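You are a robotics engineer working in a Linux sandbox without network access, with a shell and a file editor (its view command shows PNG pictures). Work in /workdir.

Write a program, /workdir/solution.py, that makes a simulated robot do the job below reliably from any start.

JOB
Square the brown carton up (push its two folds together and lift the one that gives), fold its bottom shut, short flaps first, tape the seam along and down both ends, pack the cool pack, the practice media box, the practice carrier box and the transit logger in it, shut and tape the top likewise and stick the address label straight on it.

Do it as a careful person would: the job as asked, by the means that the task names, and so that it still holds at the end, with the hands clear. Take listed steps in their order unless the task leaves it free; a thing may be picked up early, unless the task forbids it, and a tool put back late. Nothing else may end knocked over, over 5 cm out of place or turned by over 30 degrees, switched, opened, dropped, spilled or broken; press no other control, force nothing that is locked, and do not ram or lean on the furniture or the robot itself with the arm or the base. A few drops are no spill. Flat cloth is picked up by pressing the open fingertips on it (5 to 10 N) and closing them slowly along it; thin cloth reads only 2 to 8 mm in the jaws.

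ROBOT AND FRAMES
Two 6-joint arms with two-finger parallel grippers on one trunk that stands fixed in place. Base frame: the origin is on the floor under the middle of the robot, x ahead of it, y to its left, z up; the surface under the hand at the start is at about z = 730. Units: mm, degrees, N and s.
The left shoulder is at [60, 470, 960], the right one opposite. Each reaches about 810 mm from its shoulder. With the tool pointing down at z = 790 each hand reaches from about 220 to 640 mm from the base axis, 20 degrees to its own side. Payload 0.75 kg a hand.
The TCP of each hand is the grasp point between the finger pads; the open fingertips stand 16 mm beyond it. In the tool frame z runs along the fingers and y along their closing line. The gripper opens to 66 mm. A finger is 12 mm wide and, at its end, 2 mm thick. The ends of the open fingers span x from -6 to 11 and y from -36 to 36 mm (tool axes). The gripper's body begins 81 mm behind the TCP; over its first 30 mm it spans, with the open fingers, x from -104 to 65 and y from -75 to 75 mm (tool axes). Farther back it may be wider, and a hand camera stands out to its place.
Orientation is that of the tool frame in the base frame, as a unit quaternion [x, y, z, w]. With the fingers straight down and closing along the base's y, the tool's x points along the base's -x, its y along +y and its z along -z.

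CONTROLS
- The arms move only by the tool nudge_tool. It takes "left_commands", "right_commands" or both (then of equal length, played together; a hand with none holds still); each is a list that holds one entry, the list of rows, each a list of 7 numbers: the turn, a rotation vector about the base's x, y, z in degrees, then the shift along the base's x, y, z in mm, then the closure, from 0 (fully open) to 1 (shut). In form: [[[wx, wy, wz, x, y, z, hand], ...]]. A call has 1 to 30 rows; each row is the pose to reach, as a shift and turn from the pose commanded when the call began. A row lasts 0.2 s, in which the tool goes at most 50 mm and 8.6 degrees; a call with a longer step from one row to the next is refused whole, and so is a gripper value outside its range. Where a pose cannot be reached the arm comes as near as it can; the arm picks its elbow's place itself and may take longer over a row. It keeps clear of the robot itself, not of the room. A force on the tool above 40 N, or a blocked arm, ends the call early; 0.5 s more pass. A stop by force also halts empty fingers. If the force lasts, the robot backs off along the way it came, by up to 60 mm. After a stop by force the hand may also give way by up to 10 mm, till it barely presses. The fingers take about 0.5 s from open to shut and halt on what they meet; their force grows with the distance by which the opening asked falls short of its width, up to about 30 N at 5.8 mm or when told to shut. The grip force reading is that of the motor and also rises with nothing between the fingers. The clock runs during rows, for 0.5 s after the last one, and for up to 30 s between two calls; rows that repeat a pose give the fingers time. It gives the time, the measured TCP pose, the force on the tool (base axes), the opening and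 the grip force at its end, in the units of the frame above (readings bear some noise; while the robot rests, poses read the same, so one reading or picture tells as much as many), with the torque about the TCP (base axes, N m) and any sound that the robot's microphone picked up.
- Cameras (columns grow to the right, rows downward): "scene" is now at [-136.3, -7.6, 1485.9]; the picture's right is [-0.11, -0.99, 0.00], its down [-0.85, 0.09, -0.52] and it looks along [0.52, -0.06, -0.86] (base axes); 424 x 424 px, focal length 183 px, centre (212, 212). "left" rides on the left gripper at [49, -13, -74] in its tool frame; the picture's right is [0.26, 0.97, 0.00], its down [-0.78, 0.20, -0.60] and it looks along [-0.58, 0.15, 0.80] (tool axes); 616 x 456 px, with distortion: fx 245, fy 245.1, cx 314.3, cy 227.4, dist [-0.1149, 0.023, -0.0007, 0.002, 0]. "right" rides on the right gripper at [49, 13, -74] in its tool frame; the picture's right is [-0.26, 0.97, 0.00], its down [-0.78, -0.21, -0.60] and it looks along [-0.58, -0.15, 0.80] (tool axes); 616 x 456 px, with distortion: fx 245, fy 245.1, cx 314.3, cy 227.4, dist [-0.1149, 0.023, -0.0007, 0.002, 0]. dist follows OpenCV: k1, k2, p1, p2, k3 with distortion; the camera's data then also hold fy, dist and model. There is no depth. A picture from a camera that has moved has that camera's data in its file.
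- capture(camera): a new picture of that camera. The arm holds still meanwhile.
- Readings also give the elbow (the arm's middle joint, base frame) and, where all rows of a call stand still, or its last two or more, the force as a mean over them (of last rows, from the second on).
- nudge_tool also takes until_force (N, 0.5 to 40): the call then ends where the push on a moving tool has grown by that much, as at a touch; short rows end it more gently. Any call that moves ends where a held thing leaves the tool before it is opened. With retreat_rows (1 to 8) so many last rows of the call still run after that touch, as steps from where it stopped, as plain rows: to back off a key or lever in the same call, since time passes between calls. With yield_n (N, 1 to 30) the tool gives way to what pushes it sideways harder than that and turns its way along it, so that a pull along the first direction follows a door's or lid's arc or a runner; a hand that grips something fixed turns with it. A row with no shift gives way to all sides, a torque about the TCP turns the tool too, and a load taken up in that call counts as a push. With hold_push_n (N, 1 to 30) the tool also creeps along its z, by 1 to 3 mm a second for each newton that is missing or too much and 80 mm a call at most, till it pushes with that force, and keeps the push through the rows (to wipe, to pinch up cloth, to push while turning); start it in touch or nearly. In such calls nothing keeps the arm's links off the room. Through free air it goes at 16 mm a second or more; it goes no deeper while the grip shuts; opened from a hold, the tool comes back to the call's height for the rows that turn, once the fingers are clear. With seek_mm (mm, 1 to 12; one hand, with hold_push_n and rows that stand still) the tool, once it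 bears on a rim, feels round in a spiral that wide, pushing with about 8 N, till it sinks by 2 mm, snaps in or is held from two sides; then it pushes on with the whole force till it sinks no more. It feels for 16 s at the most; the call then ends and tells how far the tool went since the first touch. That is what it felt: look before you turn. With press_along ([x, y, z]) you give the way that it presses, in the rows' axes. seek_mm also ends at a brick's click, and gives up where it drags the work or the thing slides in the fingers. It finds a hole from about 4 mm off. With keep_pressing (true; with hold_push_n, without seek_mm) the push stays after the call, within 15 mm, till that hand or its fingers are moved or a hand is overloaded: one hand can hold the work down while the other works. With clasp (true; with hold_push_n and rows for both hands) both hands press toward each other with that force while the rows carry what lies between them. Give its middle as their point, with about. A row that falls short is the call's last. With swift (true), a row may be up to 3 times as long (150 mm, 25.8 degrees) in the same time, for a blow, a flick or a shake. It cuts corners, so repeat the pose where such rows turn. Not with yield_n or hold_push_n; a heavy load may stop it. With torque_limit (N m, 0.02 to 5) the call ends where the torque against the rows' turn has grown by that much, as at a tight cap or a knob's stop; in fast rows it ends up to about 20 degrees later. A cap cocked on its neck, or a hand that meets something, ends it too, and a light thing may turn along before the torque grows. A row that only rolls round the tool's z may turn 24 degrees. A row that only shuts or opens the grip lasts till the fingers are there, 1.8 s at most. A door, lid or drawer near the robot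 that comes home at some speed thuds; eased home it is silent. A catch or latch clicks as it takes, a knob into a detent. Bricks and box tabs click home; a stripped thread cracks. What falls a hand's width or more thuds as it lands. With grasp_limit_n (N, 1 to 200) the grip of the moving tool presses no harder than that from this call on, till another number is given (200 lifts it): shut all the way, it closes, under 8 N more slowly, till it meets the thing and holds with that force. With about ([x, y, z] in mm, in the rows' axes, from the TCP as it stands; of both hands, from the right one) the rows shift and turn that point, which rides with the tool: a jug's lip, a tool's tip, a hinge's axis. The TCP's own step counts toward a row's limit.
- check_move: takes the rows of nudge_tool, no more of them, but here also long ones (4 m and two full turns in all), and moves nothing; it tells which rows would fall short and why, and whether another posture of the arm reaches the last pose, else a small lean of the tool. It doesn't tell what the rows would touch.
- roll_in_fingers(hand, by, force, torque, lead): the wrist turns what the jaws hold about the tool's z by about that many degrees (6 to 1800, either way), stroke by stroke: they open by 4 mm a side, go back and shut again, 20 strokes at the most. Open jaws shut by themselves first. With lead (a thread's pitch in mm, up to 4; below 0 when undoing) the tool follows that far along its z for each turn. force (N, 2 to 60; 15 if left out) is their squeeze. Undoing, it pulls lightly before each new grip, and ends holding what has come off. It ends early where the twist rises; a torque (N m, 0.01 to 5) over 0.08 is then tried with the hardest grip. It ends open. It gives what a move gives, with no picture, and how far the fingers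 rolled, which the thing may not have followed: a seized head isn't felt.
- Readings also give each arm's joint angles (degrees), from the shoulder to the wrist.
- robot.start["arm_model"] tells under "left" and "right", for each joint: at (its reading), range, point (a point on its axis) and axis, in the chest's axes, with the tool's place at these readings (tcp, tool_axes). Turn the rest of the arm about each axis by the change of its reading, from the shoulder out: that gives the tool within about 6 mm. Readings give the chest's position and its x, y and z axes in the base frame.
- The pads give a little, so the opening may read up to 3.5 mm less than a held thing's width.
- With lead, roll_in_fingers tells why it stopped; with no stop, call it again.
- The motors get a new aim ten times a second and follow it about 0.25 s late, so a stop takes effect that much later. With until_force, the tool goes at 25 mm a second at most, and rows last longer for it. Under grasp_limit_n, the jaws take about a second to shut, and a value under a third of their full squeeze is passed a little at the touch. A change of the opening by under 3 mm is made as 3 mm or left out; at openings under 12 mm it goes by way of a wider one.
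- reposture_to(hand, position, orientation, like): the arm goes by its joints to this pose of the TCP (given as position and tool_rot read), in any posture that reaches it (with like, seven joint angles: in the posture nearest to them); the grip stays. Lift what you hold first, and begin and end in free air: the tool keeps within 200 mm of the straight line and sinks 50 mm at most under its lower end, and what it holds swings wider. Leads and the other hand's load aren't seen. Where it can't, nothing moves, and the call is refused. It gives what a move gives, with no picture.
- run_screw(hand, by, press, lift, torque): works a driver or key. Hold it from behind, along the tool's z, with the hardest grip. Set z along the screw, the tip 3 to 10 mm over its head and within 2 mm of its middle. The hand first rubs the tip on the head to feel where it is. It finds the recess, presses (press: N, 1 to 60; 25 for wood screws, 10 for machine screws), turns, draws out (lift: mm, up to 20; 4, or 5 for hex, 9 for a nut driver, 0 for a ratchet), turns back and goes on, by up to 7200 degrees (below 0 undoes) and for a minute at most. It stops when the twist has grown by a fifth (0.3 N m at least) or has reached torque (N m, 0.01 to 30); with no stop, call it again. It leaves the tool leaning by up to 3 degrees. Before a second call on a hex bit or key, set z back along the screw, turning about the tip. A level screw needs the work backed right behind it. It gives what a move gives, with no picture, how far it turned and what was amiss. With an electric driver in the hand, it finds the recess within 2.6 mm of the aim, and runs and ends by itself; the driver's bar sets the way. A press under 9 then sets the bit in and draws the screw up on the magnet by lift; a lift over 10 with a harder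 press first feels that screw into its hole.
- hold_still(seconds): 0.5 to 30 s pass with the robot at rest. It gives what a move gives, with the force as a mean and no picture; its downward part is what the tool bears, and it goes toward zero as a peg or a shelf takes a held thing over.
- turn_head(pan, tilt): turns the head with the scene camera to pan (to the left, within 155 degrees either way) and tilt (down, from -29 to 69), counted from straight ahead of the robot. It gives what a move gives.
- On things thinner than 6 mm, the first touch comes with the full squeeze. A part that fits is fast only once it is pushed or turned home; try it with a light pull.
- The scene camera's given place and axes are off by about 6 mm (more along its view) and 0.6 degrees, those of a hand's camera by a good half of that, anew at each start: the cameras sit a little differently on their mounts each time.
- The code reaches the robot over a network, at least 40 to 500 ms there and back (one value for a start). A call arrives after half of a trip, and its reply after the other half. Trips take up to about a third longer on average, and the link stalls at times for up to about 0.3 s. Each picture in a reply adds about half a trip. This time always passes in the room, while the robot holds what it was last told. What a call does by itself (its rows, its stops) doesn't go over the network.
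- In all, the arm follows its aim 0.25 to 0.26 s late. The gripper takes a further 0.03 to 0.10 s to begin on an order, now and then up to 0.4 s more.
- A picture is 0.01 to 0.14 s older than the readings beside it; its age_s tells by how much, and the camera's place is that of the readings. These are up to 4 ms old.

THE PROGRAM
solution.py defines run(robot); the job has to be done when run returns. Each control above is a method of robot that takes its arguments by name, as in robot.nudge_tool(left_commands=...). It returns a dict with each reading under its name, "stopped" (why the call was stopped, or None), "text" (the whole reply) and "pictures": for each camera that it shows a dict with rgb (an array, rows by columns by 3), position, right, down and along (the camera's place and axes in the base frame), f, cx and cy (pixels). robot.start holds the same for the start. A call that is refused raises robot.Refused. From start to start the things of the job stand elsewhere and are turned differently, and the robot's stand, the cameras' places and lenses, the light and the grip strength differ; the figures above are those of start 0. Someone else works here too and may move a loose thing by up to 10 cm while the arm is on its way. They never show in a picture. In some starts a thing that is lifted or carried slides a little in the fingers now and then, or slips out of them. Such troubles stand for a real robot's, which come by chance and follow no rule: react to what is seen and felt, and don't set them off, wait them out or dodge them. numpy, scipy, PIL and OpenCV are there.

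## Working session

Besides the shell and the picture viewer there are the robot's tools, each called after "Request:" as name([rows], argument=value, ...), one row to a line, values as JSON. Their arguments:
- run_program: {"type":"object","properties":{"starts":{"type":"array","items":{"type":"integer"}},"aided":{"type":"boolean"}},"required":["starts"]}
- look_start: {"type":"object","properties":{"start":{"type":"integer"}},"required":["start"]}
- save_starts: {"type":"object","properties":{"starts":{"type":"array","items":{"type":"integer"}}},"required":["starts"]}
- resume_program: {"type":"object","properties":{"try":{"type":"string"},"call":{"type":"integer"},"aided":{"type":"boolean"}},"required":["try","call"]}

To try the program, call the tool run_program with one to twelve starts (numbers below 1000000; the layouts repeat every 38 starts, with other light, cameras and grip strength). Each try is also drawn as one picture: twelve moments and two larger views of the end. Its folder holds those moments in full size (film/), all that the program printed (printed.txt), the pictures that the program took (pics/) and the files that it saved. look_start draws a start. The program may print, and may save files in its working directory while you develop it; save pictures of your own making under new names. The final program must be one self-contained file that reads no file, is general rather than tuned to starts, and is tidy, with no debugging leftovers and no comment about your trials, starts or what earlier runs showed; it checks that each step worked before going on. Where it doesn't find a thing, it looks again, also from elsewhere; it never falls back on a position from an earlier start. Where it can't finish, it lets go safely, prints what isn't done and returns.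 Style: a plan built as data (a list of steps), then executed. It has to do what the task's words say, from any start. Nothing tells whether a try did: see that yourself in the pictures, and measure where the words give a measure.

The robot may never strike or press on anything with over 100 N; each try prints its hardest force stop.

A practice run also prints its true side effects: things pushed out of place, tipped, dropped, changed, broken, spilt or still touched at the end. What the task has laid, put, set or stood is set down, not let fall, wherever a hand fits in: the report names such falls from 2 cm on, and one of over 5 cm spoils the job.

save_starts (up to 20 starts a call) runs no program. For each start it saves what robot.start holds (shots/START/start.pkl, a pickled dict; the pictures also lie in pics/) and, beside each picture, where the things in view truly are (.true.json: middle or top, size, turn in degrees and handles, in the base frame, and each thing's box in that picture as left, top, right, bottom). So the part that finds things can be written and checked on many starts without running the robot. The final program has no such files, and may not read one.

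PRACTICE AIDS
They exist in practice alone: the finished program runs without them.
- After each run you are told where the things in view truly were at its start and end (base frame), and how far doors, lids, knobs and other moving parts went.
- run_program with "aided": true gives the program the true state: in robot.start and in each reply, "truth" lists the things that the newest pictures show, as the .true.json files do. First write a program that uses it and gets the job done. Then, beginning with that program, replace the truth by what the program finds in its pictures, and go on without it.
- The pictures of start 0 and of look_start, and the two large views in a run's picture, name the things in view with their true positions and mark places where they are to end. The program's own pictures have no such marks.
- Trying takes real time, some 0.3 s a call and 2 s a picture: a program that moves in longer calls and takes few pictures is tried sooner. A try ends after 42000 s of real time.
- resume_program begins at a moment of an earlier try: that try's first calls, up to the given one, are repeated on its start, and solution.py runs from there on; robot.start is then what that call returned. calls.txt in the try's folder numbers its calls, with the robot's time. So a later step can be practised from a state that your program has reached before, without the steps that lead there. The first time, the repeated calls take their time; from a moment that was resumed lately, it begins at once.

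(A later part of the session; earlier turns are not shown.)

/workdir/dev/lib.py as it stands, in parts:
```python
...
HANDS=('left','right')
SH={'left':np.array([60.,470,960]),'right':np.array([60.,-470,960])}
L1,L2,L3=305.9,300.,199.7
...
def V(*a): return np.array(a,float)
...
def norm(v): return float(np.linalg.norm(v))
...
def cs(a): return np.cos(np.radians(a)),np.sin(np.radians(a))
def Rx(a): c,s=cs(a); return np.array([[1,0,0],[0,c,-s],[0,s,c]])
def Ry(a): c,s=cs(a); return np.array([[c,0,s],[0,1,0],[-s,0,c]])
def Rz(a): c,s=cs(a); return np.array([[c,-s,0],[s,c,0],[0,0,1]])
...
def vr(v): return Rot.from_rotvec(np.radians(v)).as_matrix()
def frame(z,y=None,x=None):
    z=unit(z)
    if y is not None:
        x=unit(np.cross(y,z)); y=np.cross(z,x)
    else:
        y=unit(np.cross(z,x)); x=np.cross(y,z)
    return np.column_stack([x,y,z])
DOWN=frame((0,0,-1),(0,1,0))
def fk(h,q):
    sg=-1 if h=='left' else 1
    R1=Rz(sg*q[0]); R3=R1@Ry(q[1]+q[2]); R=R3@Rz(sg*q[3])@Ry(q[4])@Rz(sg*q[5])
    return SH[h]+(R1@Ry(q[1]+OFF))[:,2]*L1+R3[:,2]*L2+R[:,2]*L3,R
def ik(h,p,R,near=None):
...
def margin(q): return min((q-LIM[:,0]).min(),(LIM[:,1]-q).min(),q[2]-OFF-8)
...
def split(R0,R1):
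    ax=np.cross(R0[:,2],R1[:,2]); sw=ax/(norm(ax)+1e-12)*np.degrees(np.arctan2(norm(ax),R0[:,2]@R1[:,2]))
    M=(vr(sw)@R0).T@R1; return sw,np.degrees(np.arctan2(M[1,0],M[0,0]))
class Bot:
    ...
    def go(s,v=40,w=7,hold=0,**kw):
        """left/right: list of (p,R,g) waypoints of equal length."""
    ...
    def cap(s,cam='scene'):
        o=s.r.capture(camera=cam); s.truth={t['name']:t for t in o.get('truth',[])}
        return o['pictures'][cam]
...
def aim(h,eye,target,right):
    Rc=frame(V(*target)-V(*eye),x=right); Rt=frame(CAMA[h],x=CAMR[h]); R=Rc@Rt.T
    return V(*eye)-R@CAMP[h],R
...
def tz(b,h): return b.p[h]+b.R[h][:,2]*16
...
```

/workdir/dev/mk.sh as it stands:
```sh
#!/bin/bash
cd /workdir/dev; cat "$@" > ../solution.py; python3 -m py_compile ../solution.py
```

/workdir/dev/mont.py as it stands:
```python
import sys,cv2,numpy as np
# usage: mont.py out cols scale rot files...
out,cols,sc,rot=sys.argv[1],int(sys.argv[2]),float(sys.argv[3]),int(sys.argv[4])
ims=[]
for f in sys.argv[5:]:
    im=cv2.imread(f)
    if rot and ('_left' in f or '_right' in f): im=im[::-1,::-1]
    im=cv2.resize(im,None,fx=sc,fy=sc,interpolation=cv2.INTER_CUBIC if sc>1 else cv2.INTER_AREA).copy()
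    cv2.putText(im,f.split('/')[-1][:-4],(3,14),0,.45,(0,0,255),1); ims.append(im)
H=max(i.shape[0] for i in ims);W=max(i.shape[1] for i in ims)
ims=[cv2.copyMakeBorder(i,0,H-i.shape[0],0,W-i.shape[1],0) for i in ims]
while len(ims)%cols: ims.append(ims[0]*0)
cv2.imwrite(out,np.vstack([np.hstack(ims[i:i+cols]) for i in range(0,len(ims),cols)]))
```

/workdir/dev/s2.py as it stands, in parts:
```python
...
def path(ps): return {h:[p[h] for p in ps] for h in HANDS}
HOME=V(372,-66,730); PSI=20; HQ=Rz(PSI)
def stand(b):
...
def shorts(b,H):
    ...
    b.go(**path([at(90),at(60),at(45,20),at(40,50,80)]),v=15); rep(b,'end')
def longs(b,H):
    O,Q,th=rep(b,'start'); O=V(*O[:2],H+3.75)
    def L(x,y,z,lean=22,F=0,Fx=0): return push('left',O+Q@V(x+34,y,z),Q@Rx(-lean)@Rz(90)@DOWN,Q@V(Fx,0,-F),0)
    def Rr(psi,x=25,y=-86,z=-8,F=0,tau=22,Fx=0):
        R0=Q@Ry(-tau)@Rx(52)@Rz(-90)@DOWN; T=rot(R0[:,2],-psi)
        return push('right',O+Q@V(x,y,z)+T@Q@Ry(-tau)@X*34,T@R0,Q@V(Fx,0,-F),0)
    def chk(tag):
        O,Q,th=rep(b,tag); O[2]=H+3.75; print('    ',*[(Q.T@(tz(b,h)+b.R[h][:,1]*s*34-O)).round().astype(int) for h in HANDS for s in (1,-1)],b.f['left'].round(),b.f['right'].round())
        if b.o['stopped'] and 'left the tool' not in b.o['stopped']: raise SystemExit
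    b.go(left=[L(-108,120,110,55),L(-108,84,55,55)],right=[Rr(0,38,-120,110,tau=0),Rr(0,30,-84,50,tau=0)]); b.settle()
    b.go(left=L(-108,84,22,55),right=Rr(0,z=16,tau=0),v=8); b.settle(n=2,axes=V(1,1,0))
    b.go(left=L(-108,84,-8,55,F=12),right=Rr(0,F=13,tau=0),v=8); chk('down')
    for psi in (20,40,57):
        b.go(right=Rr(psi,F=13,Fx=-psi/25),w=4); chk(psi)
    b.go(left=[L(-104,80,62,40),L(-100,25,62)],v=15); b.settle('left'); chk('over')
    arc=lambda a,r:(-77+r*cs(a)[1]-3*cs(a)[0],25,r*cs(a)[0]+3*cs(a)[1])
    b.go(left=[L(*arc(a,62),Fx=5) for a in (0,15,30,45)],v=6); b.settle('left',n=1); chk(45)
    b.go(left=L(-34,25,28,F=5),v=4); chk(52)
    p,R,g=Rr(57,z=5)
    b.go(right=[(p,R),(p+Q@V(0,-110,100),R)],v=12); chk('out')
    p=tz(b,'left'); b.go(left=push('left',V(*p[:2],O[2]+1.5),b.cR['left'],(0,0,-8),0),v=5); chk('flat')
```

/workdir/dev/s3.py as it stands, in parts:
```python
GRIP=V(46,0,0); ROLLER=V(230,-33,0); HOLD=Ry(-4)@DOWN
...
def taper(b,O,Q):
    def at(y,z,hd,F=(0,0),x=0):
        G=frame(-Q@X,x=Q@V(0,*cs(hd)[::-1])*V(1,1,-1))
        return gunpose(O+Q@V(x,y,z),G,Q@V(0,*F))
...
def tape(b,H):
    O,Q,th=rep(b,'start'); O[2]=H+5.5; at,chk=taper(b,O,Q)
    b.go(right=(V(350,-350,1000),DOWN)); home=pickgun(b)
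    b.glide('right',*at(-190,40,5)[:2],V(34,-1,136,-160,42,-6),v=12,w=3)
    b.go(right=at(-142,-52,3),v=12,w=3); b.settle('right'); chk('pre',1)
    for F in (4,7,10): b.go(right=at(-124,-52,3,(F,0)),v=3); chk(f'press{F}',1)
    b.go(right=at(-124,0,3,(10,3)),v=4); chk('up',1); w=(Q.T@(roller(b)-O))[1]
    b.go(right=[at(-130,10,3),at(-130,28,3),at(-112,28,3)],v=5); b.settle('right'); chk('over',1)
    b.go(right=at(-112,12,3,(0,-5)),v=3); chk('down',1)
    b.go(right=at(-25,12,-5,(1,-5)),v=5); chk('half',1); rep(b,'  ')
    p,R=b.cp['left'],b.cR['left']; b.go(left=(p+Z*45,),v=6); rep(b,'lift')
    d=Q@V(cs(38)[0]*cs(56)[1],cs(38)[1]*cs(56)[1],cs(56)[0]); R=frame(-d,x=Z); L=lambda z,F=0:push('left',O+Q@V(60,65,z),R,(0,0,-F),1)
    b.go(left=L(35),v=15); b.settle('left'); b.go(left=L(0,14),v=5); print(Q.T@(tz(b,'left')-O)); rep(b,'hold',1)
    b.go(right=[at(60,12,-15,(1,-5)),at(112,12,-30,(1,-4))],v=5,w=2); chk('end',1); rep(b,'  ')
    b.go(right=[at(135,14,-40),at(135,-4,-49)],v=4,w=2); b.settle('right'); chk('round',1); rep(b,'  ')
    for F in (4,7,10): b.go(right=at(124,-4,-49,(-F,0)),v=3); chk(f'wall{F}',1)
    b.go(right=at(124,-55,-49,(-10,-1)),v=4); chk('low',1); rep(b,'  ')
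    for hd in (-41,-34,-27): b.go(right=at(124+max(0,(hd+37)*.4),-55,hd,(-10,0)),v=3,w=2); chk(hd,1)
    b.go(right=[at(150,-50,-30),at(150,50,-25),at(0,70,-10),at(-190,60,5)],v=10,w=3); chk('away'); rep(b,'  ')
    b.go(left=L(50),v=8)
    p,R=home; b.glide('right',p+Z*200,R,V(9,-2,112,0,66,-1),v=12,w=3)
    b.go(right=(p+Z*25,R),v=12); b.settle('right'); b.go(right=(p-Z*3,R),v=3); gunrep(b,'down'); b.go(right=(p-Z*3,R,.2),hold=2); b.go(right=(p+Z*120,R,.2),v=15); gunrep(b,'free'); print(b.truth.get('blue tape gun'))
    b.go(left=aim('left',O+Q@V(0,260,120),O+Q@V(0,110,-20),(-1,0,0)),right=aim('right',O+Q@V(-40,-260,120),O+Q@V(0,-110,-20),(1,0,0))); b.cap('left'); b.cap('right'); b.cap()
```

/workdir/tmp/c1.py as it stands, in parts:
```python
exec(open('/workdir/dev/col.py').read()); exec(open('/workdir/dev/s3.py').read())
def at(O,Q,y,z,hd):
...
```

View /workdir/tmp/m.png

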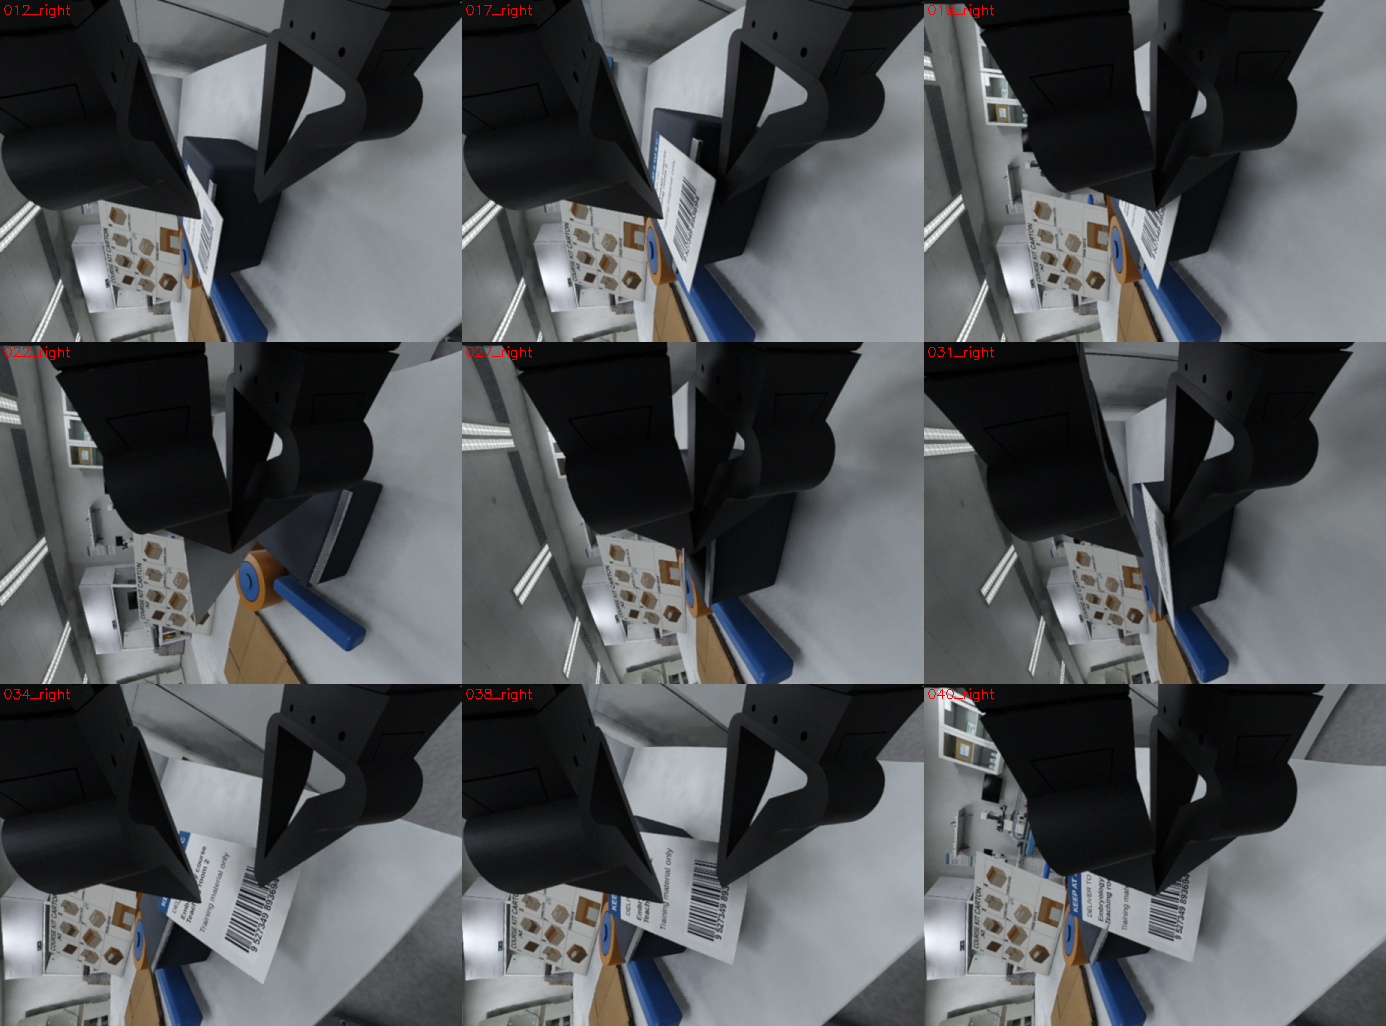

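```bash
cd /workdir; cat > dev/r.py <<'E'
def run(robot):
    b=Bot(robot); R=b.R['right']; p=b.p['right']
    def see(tag):
        b.cap('left'); t=b.truth.get('address label'); R=b.R['right']
        print(tag,tz(b,'right'),b.f['right'].round(),b.gap['right'],t and (t['centre'],t['yaw'],t['tilt'],t['size'],t['foot_top_z'],R.T@(V(*t['centre'])-tz(b,'right'))),(b.o['stopped'] or '')[:50]); return t
    b.g['right']=1; P=V(400,-130,900); b.go(right=[(p+Z*50,),(P,)],v=15)
    for eye in (P+V(-90,110,0),P+V(60,170,40),P+V(0,90,130)):
        b.go(left=aim('left',eye,P+V(40,30,-20),np.cross(Z,P-eye))); see('l')
    d=V(*cs(60),0); b.go(left=aim('left',P+V(-90,110,0),P+V(40,30,-20),np.cross(Z,V(90,-110,0))))
    for roll in (-25,25): b.go(right=(P,R@Rz(roll))); see(roll)
    b.go(right=(P,frame(d,x=R[:,0]))); see('level')
E
dev/mk.sh lib.py r.py
```

```text
(no output)
```

Request:
resume_program(try="060_start3", call=18, aided=true)

```text
start 3: the program ran to its end; ended at 45 s after 15 calls; force stops 0; side effects: course label is still touched; course label does not stay where it was left; picture: runs/061_start3/film.png
truly, at the start (base frame, mm): brown carton middle [420.0, -15.0, 732.0], turned -90.0 degrees; cool pack middle [367.0, 174.0, 742.0], turned 162.0 degrees; brown carton inside top [375.0, -15.0, 808.0], turned -90.0 degrees; practice media box middle [363.0, 392.0, 749.0], turned -106.0 degrees; practice carrier box middle [549.0, 256.0, 743.0], turned -108.0 degrees; transit logger middle [432.0, 276.0, 739.0], turned 107.0 degrees; address label middle [375.0, -535.0, 806.0], turned -90.0 degrees; brown carton back bottom flap middle [331.0, -165.0, 741.0], turned to 0.0 degrees (shut 90.0, open 0.0); brown carton back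 wall middle [420.0, -165.0, 741.0], turned to 178.0 degrees (shut 90.0, open 0.0); brown carton front bottom flap middle [331.0, -15.0, 732.0], turned to 0.0 degrees (shut 90.0, open 0.0); brown carton left bottom flap middle [335.0, 20.0, 738.0], turned to 0.0 degrees (shut 90.0, open 0.0); brown carton left wall middle [420.0, 20.0, 738.0], turned to 2.0 degrees (shut 90.0, open 0.0); brown carton back top flap middle [509.0, -165.0, 741.0], turned to 0.0 degrees (shut 90.0, open 0.0); brown carton front top flap middle [509.0, -15.0, 732.0], turned to 0.0 degrees (shut 90.0, open 0.0); brown carton left top flap middle [505.0, 20.0, 738.0], turned to 0.0 degrees (shut 90.0, open 0.0); blue tape gun middle [444.0, -391.0, 759.0], turned 10.0 degrees
truly, at the end (base frame, mm): brown carton middle [420.0, -15.0, 732.0], turned -90.0 degrees; cool pack middle [367.0, 174.0, 742.0], turned 162.0 degrees; brown carton inside top [375.0, -15.0, 808.0], turned -90.0 degrees; practice media box middle [363.0, 392.0, 749.0], turned -106.0 degrees; practice carrier box middle [549.0, 256.0, 743.0], turned -108.0 degrees; transit logger middle [432.0, 276.0, 739.0], turned 107.0 degrees; address label middle [438.0, -100.0, 886.0], turned -90.0 degrees; brown carton left wall middle [420.0, 20.0, 738.0], turned to 2.0 degrees (shut 90.0, open 0.0); brown carton front bottom flap middle [331.0, -15.0, 732.0], turned to 0.0 degrees (shut 90.0, open 0.0); brown carton left bottom flap middle [335.0, 20.0, 738.0], turned to 0.0 degrees (shut 90.0, open 0.0); brown carton front top flap middle [509.0, -15.0, 732.0], turned to 0.0 degrees (shut 90.0, open 0.0); brown carton left top flap middle [505.0, 20.0, 738.0], turned to 0.0 degrees (shut 90.0, open 0.0); brown carton back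 wall middle [420.0, -165.0, 741.0], turned to 178.0 degrees (shut 90.0, open 0.0); brown carton back bottom flap middle [331.0, -165.0, 741.0], turned to 0.0 degrees (shut 90.0, open 0.0); brown carton back top flap middle [509.0, -165.0, 741.0], turned to 0.0 degrees (shut 90.0, open 0.0); blue tape gun middle [444.0, -391.0, 759.0], turned 10.0 degrees
truly, parts that move: brown carton back bottom flap turns from 90 (shut) to 0 (open) degrees: 0 at the start, 0 to 0 on the way, 0 at the end; brown carton back wall turns from 90 (shut) to 0 (open) degrees: 178 at the start, 178 to 178 on the way, 178 at the end; brown carton front bottom flap turns from 90 (shut) to 0 (open) degrees: 0 at the start, 0 to 0 on the way, 0 at the end; brown carton left bottom flap turns from 90 (shut) to 0 (open) degrees: 0 at the start, 0 to 0 on the way, 0 at the end; brown carton left wall turns from 90 (shut) to 0 (open) degrees: 2 at the start, 2 to 2 on the way, 2 at the end; brown carton back top flap turns from 90 (shut) to 0 (open) degrees: 0 at the start, 0 to 0 on the way, 0 at the end; brown carton front top flap turns from 90 (shut) to 0 (open) degrees: 0 at the start, 0 to 0 on the way, 0 at the end; brown carton left top flap turns from 90 (shut) to 0 (open) degrees: 0 at the start, 0 to 0 on the way, 0 at the end
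l [ 406.6 -122.3  895.7] [-4. -4.  2.] 0.0 ([435.0, -106.0, 874.0], -89.0, 52, [76.0, 114.0, 0.0], [823.0, 925.0], array([-16.3, -10.1,  34.3])) 
l [ 406.7 -122.2  895.4] [-4. -3.  3.] 0.0 ([435.0, -106.0, 874.0], -89.0, 52, [76.0, 114.0, 0.0], [822.0, 925.0], array([-16.2,  -9.9,  34.1])) 
LIMIT left -8.0 [ 61.4  64.1  11.2 -18.9 112.1 -42.6]
TEXT ['left hand out of reach, approached as far as the arm can: row 3 (row 3: the arm is stretched; short by 9.0 mm and 6.0 degrees)']
l [ 406.7 -122.2  895.4] [-4. -4.  2.] 0.0 ([435.0, -106.0, 874.0], -89.0, 52, [76.0, 114.0, 0.0], [822.0, 925.0], array([-16.2,  -9.9,  34.1])) 
LIMIT left -8.0 [ 66.7  39.5  76.1 -48.7  35.6  52.4]
TEXT ["left hand out of reach, approached as far as the arm can: row 7 (row 7: the arm can't take that pose from this posture; short by 6.0 mm and 5.0 degrees)"]
-25 [ 409.  -121.9  897. ] [-1. -0.  3.] 0.0 ([441.0, -105.0, 883.0], -87.0, 43, [76.0, 114.0, 0.0], [836.0, 929.0], array([-15.9, -10.3,  33.9])) 
25 [ 405.6 -121.4  892.9] [-2. -1. -0.] 0.0 ([430.0, -105.0, 865.0], -94.0, 62, [76.0, 114.0, 0.0], [813.0, 917.0], array([-18.4,  -9.5,  34.8])) 
level [ 407.6 -119.3  900.3] [-1. -1.  3.] 0.0 ([438.0, -100.0, 886.0], -90.0, 46, [76.0, 114.0, 0.0], [841.0, 930.0], array([-16.3, -13.4,  32.4]))
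```

```bash
cd /workdir; python dev/mont.py tmp/m.png 3 0.75 1 $(ls runs/061_start3/pics/*_left.png | tail -6)
```

```text
(no output)
```

View /workdir/tmp/m.png

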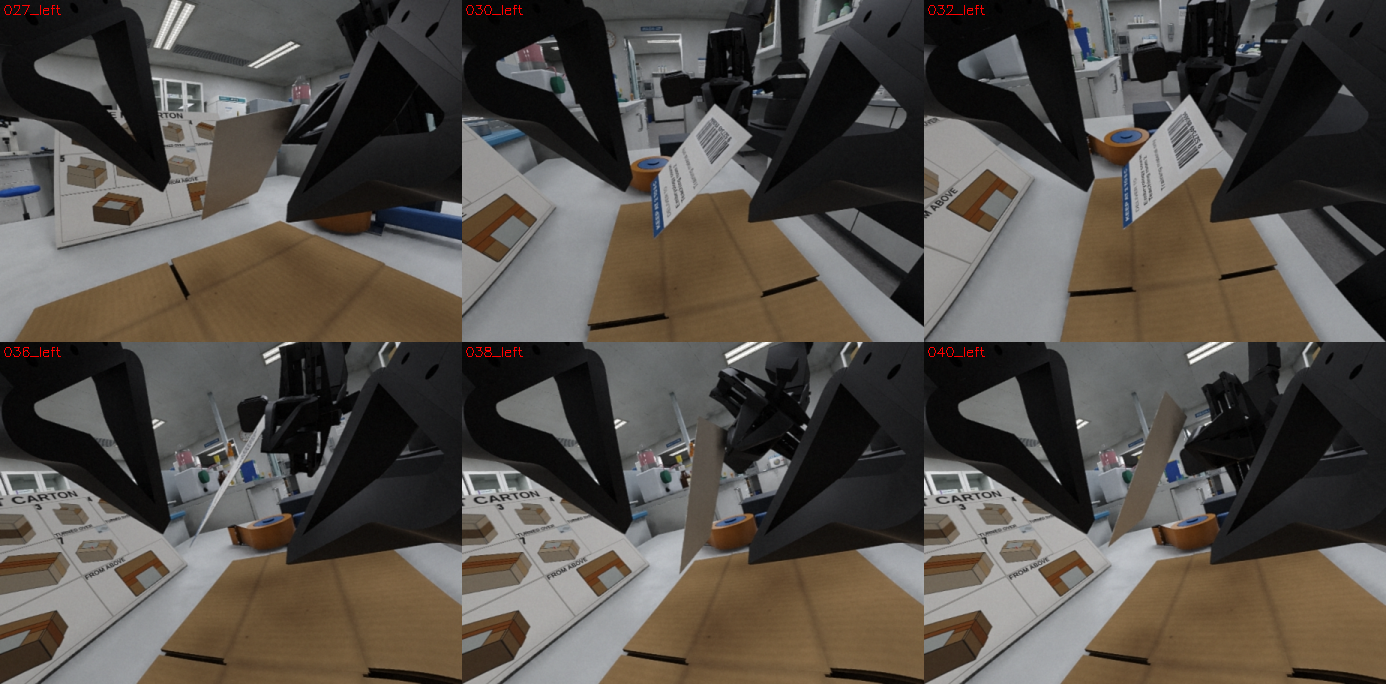

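```bash
cd /workdir
cat > dev/fake.py <<'E'
class Fake:
    class Refused(Exception): pass
    def __init__(s,ql=(35,5,95,0,81,35),qr=(62,31,44,0,105,62)):
        s.q={'left':V(*ql),'right':V(*qr)}; s.aim={h:fk(h,s.q[h]) for h in HANDS}; s.g={h:0 for h in HANDS}; s.start=s.obs(); s.n=0; s.t=0
    def obs(s):
        o=dict(clock=0,stopped=None,text='',truth=[],pictures=dict(scene=0,left=0,right=0))
        for h in HANDS:
            p,R=fk(h,s.q[h]); o.update({h+'_position':p,h+'_tool_rot':Rot.from_matrix(R).as_quat(),h+'_ft_force':(0,0,0),h+'_moment':(0,0,0),h+'_finger_gap':66*(1-s.g[h]),h+'_grip_force':0,h+'_joint angles':np.insert(s.q[h],2,0)})
        return o
    def capture(s,camera): return s.obs()
    def nudge_tool(s,**kw):
        import inspect
        line=[f'{f.function}:{f.lineno}' for f in inspect.stack()[1:5] if f.function not in('go','settle','glide','<module>')][0]
        for h in HANDS:
            if h+'_commands' not in kw: continue
            p0,R0=s.aim[h]; m=99; d=0; s5=99
            for r in kw[h+'_commands'][0]:
                s.aim[h]=p0+V(*r[3:6]),vr(r[:3])@R0; q=ik(h,*s.aim[h],s.q[h]); d=max(d,abs(q-s.q[h]).max()); s.q[h]=q; s.g[h]=r[6]; s5=min(s5,abs(q[4]))
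                if margin(q)<m: m=margin(q); qm=q
            if m<8 or d>20 or s5<12 or VERB: print('  WARN' if m<8 or d>20 or s5<12 else '      ',line,h,'margin %.0f step %.0f q5 %.0f'%(m,d,s5),qm.round().astype(int),'->',q.round().astype(int))
        return s.obs()
VERB=False
E
cat > dev/t.py <<'E'
for f in 'lib s1 s2 s3 fake'.split(): exec(compile(open(f'dev/{f}.py').read(),f,'exec'))
OFFS={h:np.zeros(6) for h in HANDS}
def rep(b,tag,full=False): return BOX[0].copy(),BOX[1],90
def gunrep(*a): pass
import builtins
def print(*a):
    if a and isinstance(a[0],str) and a[0].startswith('  WARN'): builtins.print(*a)
for c,psi in (((372,-66),20),((372,-66),26),((360,-45),22),((385,-66),14)):
  for H in (903,832.5):
    builtins.print(c,psi,H); BOX=V(*c,856),Rz(psi); b=Bot(Fake((55,10,110,0,50,-35),(55,10,110,0,50,-35))); shorts(b,H); longs(b,H)
E
python - <<'E'
s=open('/workdir/dev/s2.py').read()
s=s.replace("Q@Rx(-lean)@Rz(90)@DOWN,Q@V(Fx,0,-F),0)","Q@Rz(-AZ*np.clip((lean-22)/30,0,1))@Rx(-lean)@Rz(90)@DOWN,Q@V(Fx,0,-F),0)")
s=s.replace("def longs","AZ=22\ndef longs")
open('/workdir/dev/s2.py','w').write(s)
E
python dev/t.py
```

```text
(372, -66) 20 903
  WARN shorts:31 left margin 12 step 24 q5 14 [ 57  27  81   6  51 163] -> [ 57  27  81   6  51 163]
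  WARN longs:49 left margin 0 step 12 q5 27 [ 65  31  62   2  65 175] -> [ 65  31  62   2  65 175]
  WARN longs:51 left margin 1 step 1 q5 64 [ 64  31  62   2  65 174] -> [ 55  34  60   4  64 167]
(372, -66) 20 832.5
  WARN shorts:31 left margin 13 step 21 q5 12 [ 57  32  86   8  40 162] -> [ 57  32  86   8  40 162]
  WARN longs:49 left margin 1 step 18 q5 22 [ 65  34  71   2  53 174] -> [ 65  34  71   2  53 174]
  WARN longs:51 left margin 1 step 1 q5 53 [ 64  34  71   2  53 174] -> [ 55  37  69   5  53 165]
(372, -66) 26 903
  WARN shorts:30 left margin 14 step 21 q5 8 [ 52  -4 144 161  35   0] -> [ 52  -4 144 161  35   0]
  WARN shorts:31 left margin 2 step 50 q5 6 [ 58  26  82   3  50 173] -> [ 58  26  82   3  50 173]
  WARN shorts:32 left margin 2 step 1 q5 50 [ 59  28  81   2  52 173] -> [ 59  28  81   2  52 173]
  WARN shorts:33 left margin 2 step 6 q5 23 [ 58  26  82   3  50 173] -> [ 57   9  92   9  32 168]
  WARN longs:49 left margin -3 step 355 q5 19 [ 66  27  71   2  56 178] -> [  66   33   59   -1   66 -177]
  WARN longs:51 left margin -5 step 359 q5 63 [  62   33   59   -1   66 -180] -> [ 57  34  61   1  63 175]
  WARN longs:52 left margin 1 step 0 q5 61 [ 57  34  61   1  63 174] -> [ 59  35  64   2  61 174]
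  WARN longs:55 left margin 1 step 0 q5 59 [ 59  35  65   2  60 174] -> [ 59  37  67   2  59 174]
(372, -66) 26 832.5
  WARN shorts:30 left margin 9 step 29 q5 7 [ 52  11 147 166  52  -7] -> [ 52  11 147 166  52  -7]
  WARN shorts:30 left margin 6 step 6 q5 56 [ 55  23 137 169  58   4] -> [ 55  23 137 169  58   4]
  WARN shorts:31 left margin 3 step 50 q5 6 [ 58  32  87   3  39 172] -> [ 58  32  87   3  39 172]
  WARN shorts:32 left margin 2 step 1 q5 40 [ 59  34  86   3  41 173] -> [ 59  34  86   3  41 173]
  WARN shorts:33 left margin 3 step 10 q5 11 [ 58  32  87   3  39 172] -> [ 57  13 101  14  20 162]
  WARN longs:44 left margin 34 step 24 q5 18 [ 57  11 106  32  18 141] -> [ 58  19 114 103  23  59]
  WARN longs:49 left margin -2 step 354 q5 15 [  66   35   69   -1   54 -177] -> [  66   35   69   -1   54 -177]
  WARN longs:51 left margin -5 step 359 q5 52 [  62   35   69   -1   54 -180] -> [ 57  36  70   2  52 174]
  WARN longs:52 left margin 1 step 0 q5 50 [ 57  37  70   2  52 174] -> [ 59  39  72   2  50 174]
  WARN longs:55 left margin 1 step 0 q5 48 [ 59  39  72   2  49 174] -> [ 59  41  73   2  48 174]
(360, -45) 22 903
  WARN shorts:31 left margin 9 step 27 q5 12 [ 57  22  89   6  48 166] -> [ 57  22  89   6  48 166]
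  WARN longs:49 left margin -2 step 14 q5 23 [ 66  26  70   1  62 177] -> [ 66  26  70   1  62 177]
  WARN longs:51 left margin -2 step 1 q5 60 [ 65  26  70   1  62 177] -> [ 56  28  70   3  60 169]
  WARN longs:52 left margin 6 step 0 q5 57 [ 56  28  70   4  60 169] -> [ 58  30  73   4  57 168]
  WARN longs:55 left margin 7 step 0 q5 56 [ 58  30  73   4  57 168] -> [ 58  32  75   4  56 168]
(360, -45) 22 832.5
  WARN shorts:30 left margin 22 step 18 q5 11 [ 45  11 150 153  58   2] -> [ 45  11 150 153  58   2]
  WARN shorts:31 left margin 11 step 25 q5 10 [ 57  28  94   7  37 164] -> [ 57  28  94   7  37 164]
  WARN longs:44 left margin 51 step 21 q5 21 [ 55   7 111  45  21 124] -> [ 55  16 120 100  28  57]
  WARN longs:49 left margin -2 step 20 q5 18 [ 66  29  79   1  50 177] -> [ 66  29  79   1  50 177]
  WARN longs:51 left margin -2 step 1 q5 49 [ 65  29  79   1  50 177] -> [ 56  32  78   4  49 168]
  WARN longs:52 left margin 7 step 0 q5 46 [ 56  32  78   4  48 168] -> [ 58  34  80   5  46 167]
  WARN longs:55 left margin 8 step 0 q5 45 [ 58  34  80   5  46 167] -> [ 58  37  81   5  45 167]
(385, -66) 14 903
(385, -66) 14 832.5
```

```bash
cd /workdir; cat > dev/t2.py <<'E'
exec(open('dev/lib.py').read()); exec(open('dev/s3.py').read())
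def armpts(h,p,R,near=None):
    q=ik(h,p,R,near); sg=-1 if h=='left' else 1
    w=p-R[:,2]*L3; e=w-(Rz(sg*q[0])@Ry(q[1]+q[2]))[:,2]*L2
    P=[np.r_[SH[h]+(e-SH[h])*k,45] for k in np.linspace(0,1,8)]+[np.r_[e+(w-e)*k,35] for k in np.linspace(0,1,12)]
    for l,r in [((0,0,-45),30),((0,-55,-95),35),((0,0,-95),35),((0,55,-95),35),((-80,0,-108),33),((50,0,-75),22),((0,0,-140),32),((0,0,-170),32)]: P.append(np.r_[p+R@V(*l),r])
    return np.array(P),q
def gunpts(p,R):
    G=R@HOLD.T; return np.array([np.r_[p+G@(V(*l)-GRIP),r] for l,r in [((-50,0,0),18),((-20,0,0),18),((10,0,0),18),((75,0,0),28)]+[((122+30*cs(a)[0],27+30*cs(a)[1],0),33) for a in range(0,360,60)]+[((180,-15,0),32),((225,-28,0),30)]])
def gapm(A,B): return (np.linalg.norm(A[:,None,:3]-B[None,:,:3],axis=2)-A[:,None,3]-B[None,:,3]).min()
def reach(h,p,R): return 606-norm(p-R[:,2]*L3-SH[h])
P=[(-138,-55,2),(-124,-55,2),(-124,20,2),(-20,12,-5),(60,12,-15),(112,12,-30),(133,8,-45),(122,-55,-47),(135,-50,-40)]
print('cx cy psi | q4m  q2m reach | left gap,margin,reach | fold q6m')
for cx in (345,370):
 for cy in (-60,-80,-100):
  for psi in (10,14,18):
    r=[]
    for top in (908,838):
      O=V(cx,cy,top); Q=Rz(psi); at,_=taper(None,O,Q); q=V(28,-26,154,-140,42,4); qs=[]; S=[]; rc=[]
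      for i,(a,b_) in enumerate(zip(P,P[1:])):
        for k in np.linspace(0,1,3):
          p,R,g=at(*(V(*a)*(1-k)+V(*b_)*k)); A,q=armpts('right',p,R,q); qs.append(q); rc.append(reach('right',p,R))
          if i>=3: S+=[A,gunpts(p,R)]
      S=np.vstack(S); qs=np.array(qs); out=[]
      for s in (65,85):
       for lean in (55,65):
        for az in (30,40,50):
            d=Q@V(cs(az)[0]*cs(lean)[1],cs(az)[1]*cs(lean)[1],cs(lean)[0]); R=frame(-d,x=Z)
            p=O+Q@V(62,s,0)-R[:,2]*16; A,ql=armpts('left',p,R)
            out.append((round(min(gapm(A,S),reach('left',p,R)*1.5)),round(reach('left',p,R)),s,lean,az))
      R=Q@Rx(-22)@Rz(90)@DOWN; p=O+Q@V(-66,25,62)-R[:,2]*16
      r.append((175-abs(qs[:,3]).max(),70-qs[:,1].max(),min(rc),*max(out),175-abs(ik('left',p,R)[5]),reach('left',p,R)))
    print(cx,cy,psi,np.min(r,0).round().astype(int))
E
python dev/t2.py
```

```text
cx cy psi | q4m  q2m reach | left gap,margin,reach | fold q6m
345 -60 10 [ 49 -10   0  34  66  85  65  40  12  81]
345 -60 14 [40 -4  0 34 86 85 65 40  6 78]
345 -60 18 [31  6  8 39 73 85 65 30  0 75]
345 -80 10 [45 -1  0 26 55 85 65 40 10 64]
345 -80 14 [36  6  9 36 42 85 65 30  5 61]
345 -80 18 [27 11 27 46 62 85 65 30 -1 58]
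345 -100 10 [42  7 11 31 43 85 65 40  9 47]
345 -100 14 [32 12 29 41 30 85 65 30  4 44]
345 -100 18 [22 16 47 50 35 65 65 30 -2 40]
370 -60 10 [ 44 -10   0  28  44  85  65  40  14  71]
370 -60 14 [35 -4  0 30 65 85 65 40  9 68]
370 -60 18 [27  5  7 36 52 85 65 30  3 65]
370 -80 10 [40 -4  0 20 34 85 65 40 13 54]
370 -80 14 [32  5  7 35 55 85 65 40  7 52]
370 -80 18 [22 11 26 42 42 85 65 30  2 48]
370 -100 10 [37  6  8 28 23 85 65 40 11 37]
370 -100 14 [27 11 27 36 44 85 65 40  6 35]
370 -100 18 [18 15 46 46 31 85 65 30  1 32]
```

```bash
cd /workdir; python - <<'E'
s=open('/workdir/dev/s2.py').read()
s=s.replace("HOME=V(372,-66,730); PSI=20","HOME=V(362,-108,730); PSI=9").replace("-AZ*np.clip((lean-22)/30,0,1)","-AZ").replace("AZ=22","AZ=14")
open('/workdir/dev/s2.py','w').write(s)
s=open('/workdir/dev/s3.py').read()
s=s.replace("O+Q@V(60,65,z)","O+Q@V(60,80,z)").replace("cs(56)","cs(62)").replace("cs(38)","cs(36)")
s=s.replace("b.go(left=aim('left',O+Q@V(0,260,120)","b.go(left=[(b.cp['left']+V(-50,150,60),None,0),aim('left',O+Q@V(0,260,120)").replace("(-1,0,0)),right=aim('right',O+Q@V(-40,-260,120),O+Q@V(0,-110,-20),(1,0,0)))","(-1,0,0))]); b.go(right=aim('right',O+Q@V(0,-230,140),O+Q@V(0,-110,-20),(1,0,0)))")
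open('/workdir/dev/s3.py','w').write(s)
s=open('/workdir/dev/t.py').read()
s=s.replace("(((372,-66),20),((372,-66),26),((360,-45),22),((385,-66),14))","(((355,-100),14),((355,-100),18),((355,-100),10))")
open('/workdir/dev/t.py','w').write(s)
E
python dev/t.py; dev/mk.sh lib.py s1.py s2.py s3.py r.py;  cat > dev/r.py <<'E'
def run(robot):
    b=Bot(robot); stand(b); shorts(b,903); longs(b,903); tape(b,903)
E
dev/mk.sh lib.py s1.py s2.py s3.py r.py
```

```text
(355, -100) 14 903
(355, -100) 14 832.5
  WARN longs:44 left margin 48 step 20 q5 25 [ 58  22 111  96  26  64] -> [ 58  22 111  96  26  64]
(355, -100) 18 903
  WARN shorts:31 left margin 10 step 28 q5 13 [ 60  31  74   6  53 165] -> [ 60  31  74   6  53 165]
(355, -100) 18 832.5
  WARN shorts:31 left margin 11 step 23 q5 11 [ 60  36  79   7  43 164] -> [ 60  36  79   7  43 164]
  WARN longs:44 left margin 48 step 24 q5 20 [ 58  14 103  43  21 127] -> [ 61  21 111 103  21  61]
(355, -100) 10 903
(355, -100) 10 832.5
```

Request:
resume_program(try="024_start3", call=41, aided=true)

```text
start 3: the program ran to its end; ended at 307 s after 150 calls; force stops 2, the hardest at 52 N; side effects: none; picture: runs/062_start3/film.png
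truly, at the start (base frame, mm): brown carton middle [420.0, -15.0, 732.0], turned -90.0 degrees; cool pack middle [367.0, 174.0, 742.0], turned 162.0 degrees; brown carton inside top [375.0, -15.0, 808.0], turned -90.0 degrees; practice media box middle [363.0, 392.0, 749.0], turned -106.0 degrees; practice carrier box middle [549.0, 256.0, 743.0], turned -108.0 degrees; transit logger middle [432.0, 276.0, 739.0], turned 107.0 degrees; address label middle [375.0, -535.0, 806.0], turned -90.0 degrees; brown carton back bottom flap middle [331.0, -165.0, 741.0], turned to 0.0 degrees (shut 90.0, open 0.0); brown carton back wall middle [420.0, -165.0, 741.0], turned to 178.0 degrees (shut 90.0, open 0.0); brown carton front bottom flap middle [331.0, -15.0, 732.0], turned to 0.0 degrees (shut 90.0, open 0.0); brown carton left bottom flap middle [335.0, 20.0, 738.0], turned to 0.0 degrees (shut 90.0, open 0.0); brown carton left wall middle [420.0, 20.0, 738.0], turned to 2.0 degrees (shut 90.0, open 0.0); brown carton back top flap middle [509.0, -165.0, 741.0], turned to 0.0 degrees (shut 90.0, open 0.0); brown carton front top flap middle [509.0, -15.0, 732.0], turned to 0.0 degrees (shut 90.0, open 0.0); brown carton left top flap middle [505.0, 20.0, 738.0], turned to 0.0 degrees (shut 90.0, open 0.0); blue tape gun middle [444.0, -391.0, 759.0], turned 10.0 degrees
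truly, at the end (base frame, mm): brown carton middle [282.0, -133.0, 856.0], turned -96.0 degrees; cool pack middle [367.0, 191.0, 742.0], turned 166.0 degrees; practice media box middle [363.0, 392.0, 749.0], turned -106.0 degrees; transit logger middle [432.0, 276.0, 739.0], turned 107.0 degrees; address label middle [375.0, -535.0, 806.0], turned -90.0 degrees; brown carton left bottom flap middle [366.0, -68.0, 905.0], turned to 87.5 degrees (shut 90.0, open 0.0); brown carton left wall middle [370.0, -30.0, 856.0], turned to 89.2 degrees (shut 90.0, open 0.0); brown carton front bottom flap middle [312.0, -135.0, 932.0], turned to 50.0 degrees (shut 90.0, open 0.0); brown carton back bottom flap middle [406.0, -147.0, 931.0], turned to 51.2 degrees (shut 90.0, open 0.0); brown carton left top flap middle [370.0, -30.0, 772.0], turned to -0.0 degrees (shut 90.0, open 0.0); brown carton right bottom flap middle [352.0, -214.0, 905.0], turned to 87.6 degrees (shut 90.0, open 0.0); brown carton back wall middle [435.0, -150.0, 856.0], turned to 90.8 degrees (shut 90.0, open 0.0); brown carton front top flap middle [283.0, -133.0, 768.0], turned to 0.3 degrees (shut 90.0, open 0.0); brown carton right wall middle [348.0, -252.0, 856.0], turned to 89.2 degrees (shut 90.0, open 0.0); blue tape gun middle [467.0, -408.0, 759.0], turned 3.0 degrees; label feeder middle [401.0, -535.0, 767.0], turned -90.0 degrees
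truly, parts that move: brown carton back bottom flap turns from 90 (shut) to 0 (open) degrees: 0 at the start, 0 to 90 on the way, 51.2 at the end; brown carton back wall turns from 90 (shut) to 0 (open) degrees: 178 at the start, 87.6 to 178 on the way, 90.8 at the end; brown carton front bottom flap turns from 90 (shut) to 0 (open) degrees: 0 at the start, 0 to 87.9 on the way, 50 at the end; brown carton left bottom flap turns from 90 (shut) to 0 (open) degrees: 0 at the start, 0 to 109.1 on the way, 87.5 at the end; brown carton left wall turns from 90 (shut) to 0 (open) degrees: 2 at the start, 2 to 92.4 on the way, 89.2 at the end; brown carton back top flap turns from 90 (shut) to 0 (open) degrees: 0 at the start, 0 to 11 on the way, 6.4 at the end; brown carton front top flap turns from 90 (shut) to 0 (open) degrees: 0 at the start, 0 to 0.3 on the way, 0.3 at the end; brown carton left top flap turns from 90 (shut) to 0 (open) degrees: 0 at the start, 0 to 0 on the way, -0 at the end
178.6   55.9] hd 1 f [5. 3. 0.] 0.0  
   O=[ 358.7 -140.4  856.2] yaw=-5.6 u=[ -0.1   0.1 -57.3] roll=0 th=89.2 bb=51 fb=50 lb=87 rb=87 
GLIDE None [ 21.3 -23.4 130.5  -4.5 -12.8 172.3] [ 10.7 -13.5 122.9  83.2  39.5  12.8]
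LIMIT right -4.866042385874891 [   9.    18.7  124.9 -179.9  -32.3  178.9]
TEXT ['right hand out of reach, approached as far as the arm can: row 5 (row 5: joint 6 at its end (1 is at the shoulder); short by 9.0 mm and 3.0 degrees)']
TEXT ['right hand out of reach, approached as far as the arm can: row 1 (row 1: joint 6 at its end (1 is at the shoulder); short by 11.0 mm and 5.0 degrees)']
LIMIT right -31.853597588262062 [  27.7  101.9  104.3 -130.2   85.1   41.9]
TEXT ['right hand out of reach, approached as far as the arm can: row 1 (row 1: joint 6 at its end (1 is at the shoulder); short by 10.0 mm and 6.0 degrees)']
LIMIT right -30.97445350380383 [  29.8  101.   103.7 -124.6   82.6   43.3]
TEXT ['right hand out of reach, approached as far as the arm can: row 1 (row 1: joint 6 at its end (1 is at the shoulder); short by 6.0 mm and 4.0 degrees)']
LIMIT right -31.450247004636196 [  30.9  101.5  103.6 -122.6   84.4   45.9]
TEXT ['right hand out of reach, approached as far as the arm can: row 1 (row 1: joint 6 at its end (1 is at the shoulder); short by 10.0 mm and 5.0 degrees)']
LIMIT right -4.864146084119625 [   9.    23.5  125.1 -179.8  -27.4  178.8]
down roller [ 456.  -413.9  889.1] slip [ 242.6 -120.   -33.1] f [-1. -0.  4.] m [-0.12, 0.14, -0.05] gap 0.0  []
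LIMIT right -4.844287553299523 [   9.    23.5  125.1 -179.8  -27.4  178.8]
LIMIT right -4.906912531577973 [   9.     5.3  120.4 -179.9  -50.3  178.9]
TEXT ['right hand out of reach, approached as far as the arm can: row 4 (row 4: joint 6 at its end (1 is at the shoulder); short by 15.0 mm and 1.0 degrees)']
free roller [ 455.2 -420.2  921.3] slip [ 261.4 -145.7  -45.8] f [ 2. -1. -5.] m [-0.12, -0.21, 0.15] gap 52.8  []
{'name': 'blue tape gun', 'centre': [467.0, -408.0, 759.0], 'size': [307.0, 125.0, 58.0], 'yaw': 3.0, 'tilt': 0, 'foot_top_z': [730.0, 788.0], 'handles': [[374.0, -430.0, 759.0]]}
LIMIT right -2.5588745808521765 [ -2.5  22.6 103.6  69.6  89.   46.5]
TEXT ['right hand out of reach, approached as far as the arm can: row 1 (row 1: joint 6 at its end (1 is at the shoulder); short by 3.0 mm and 7.0 degrees)']
TEXT ['right hand out of reach, approached as far as the arm can: row 10 (row 10: joint 5 at its end (1 is at the shoulder); short by 1.0 mm and 4.0 degrees)']
```

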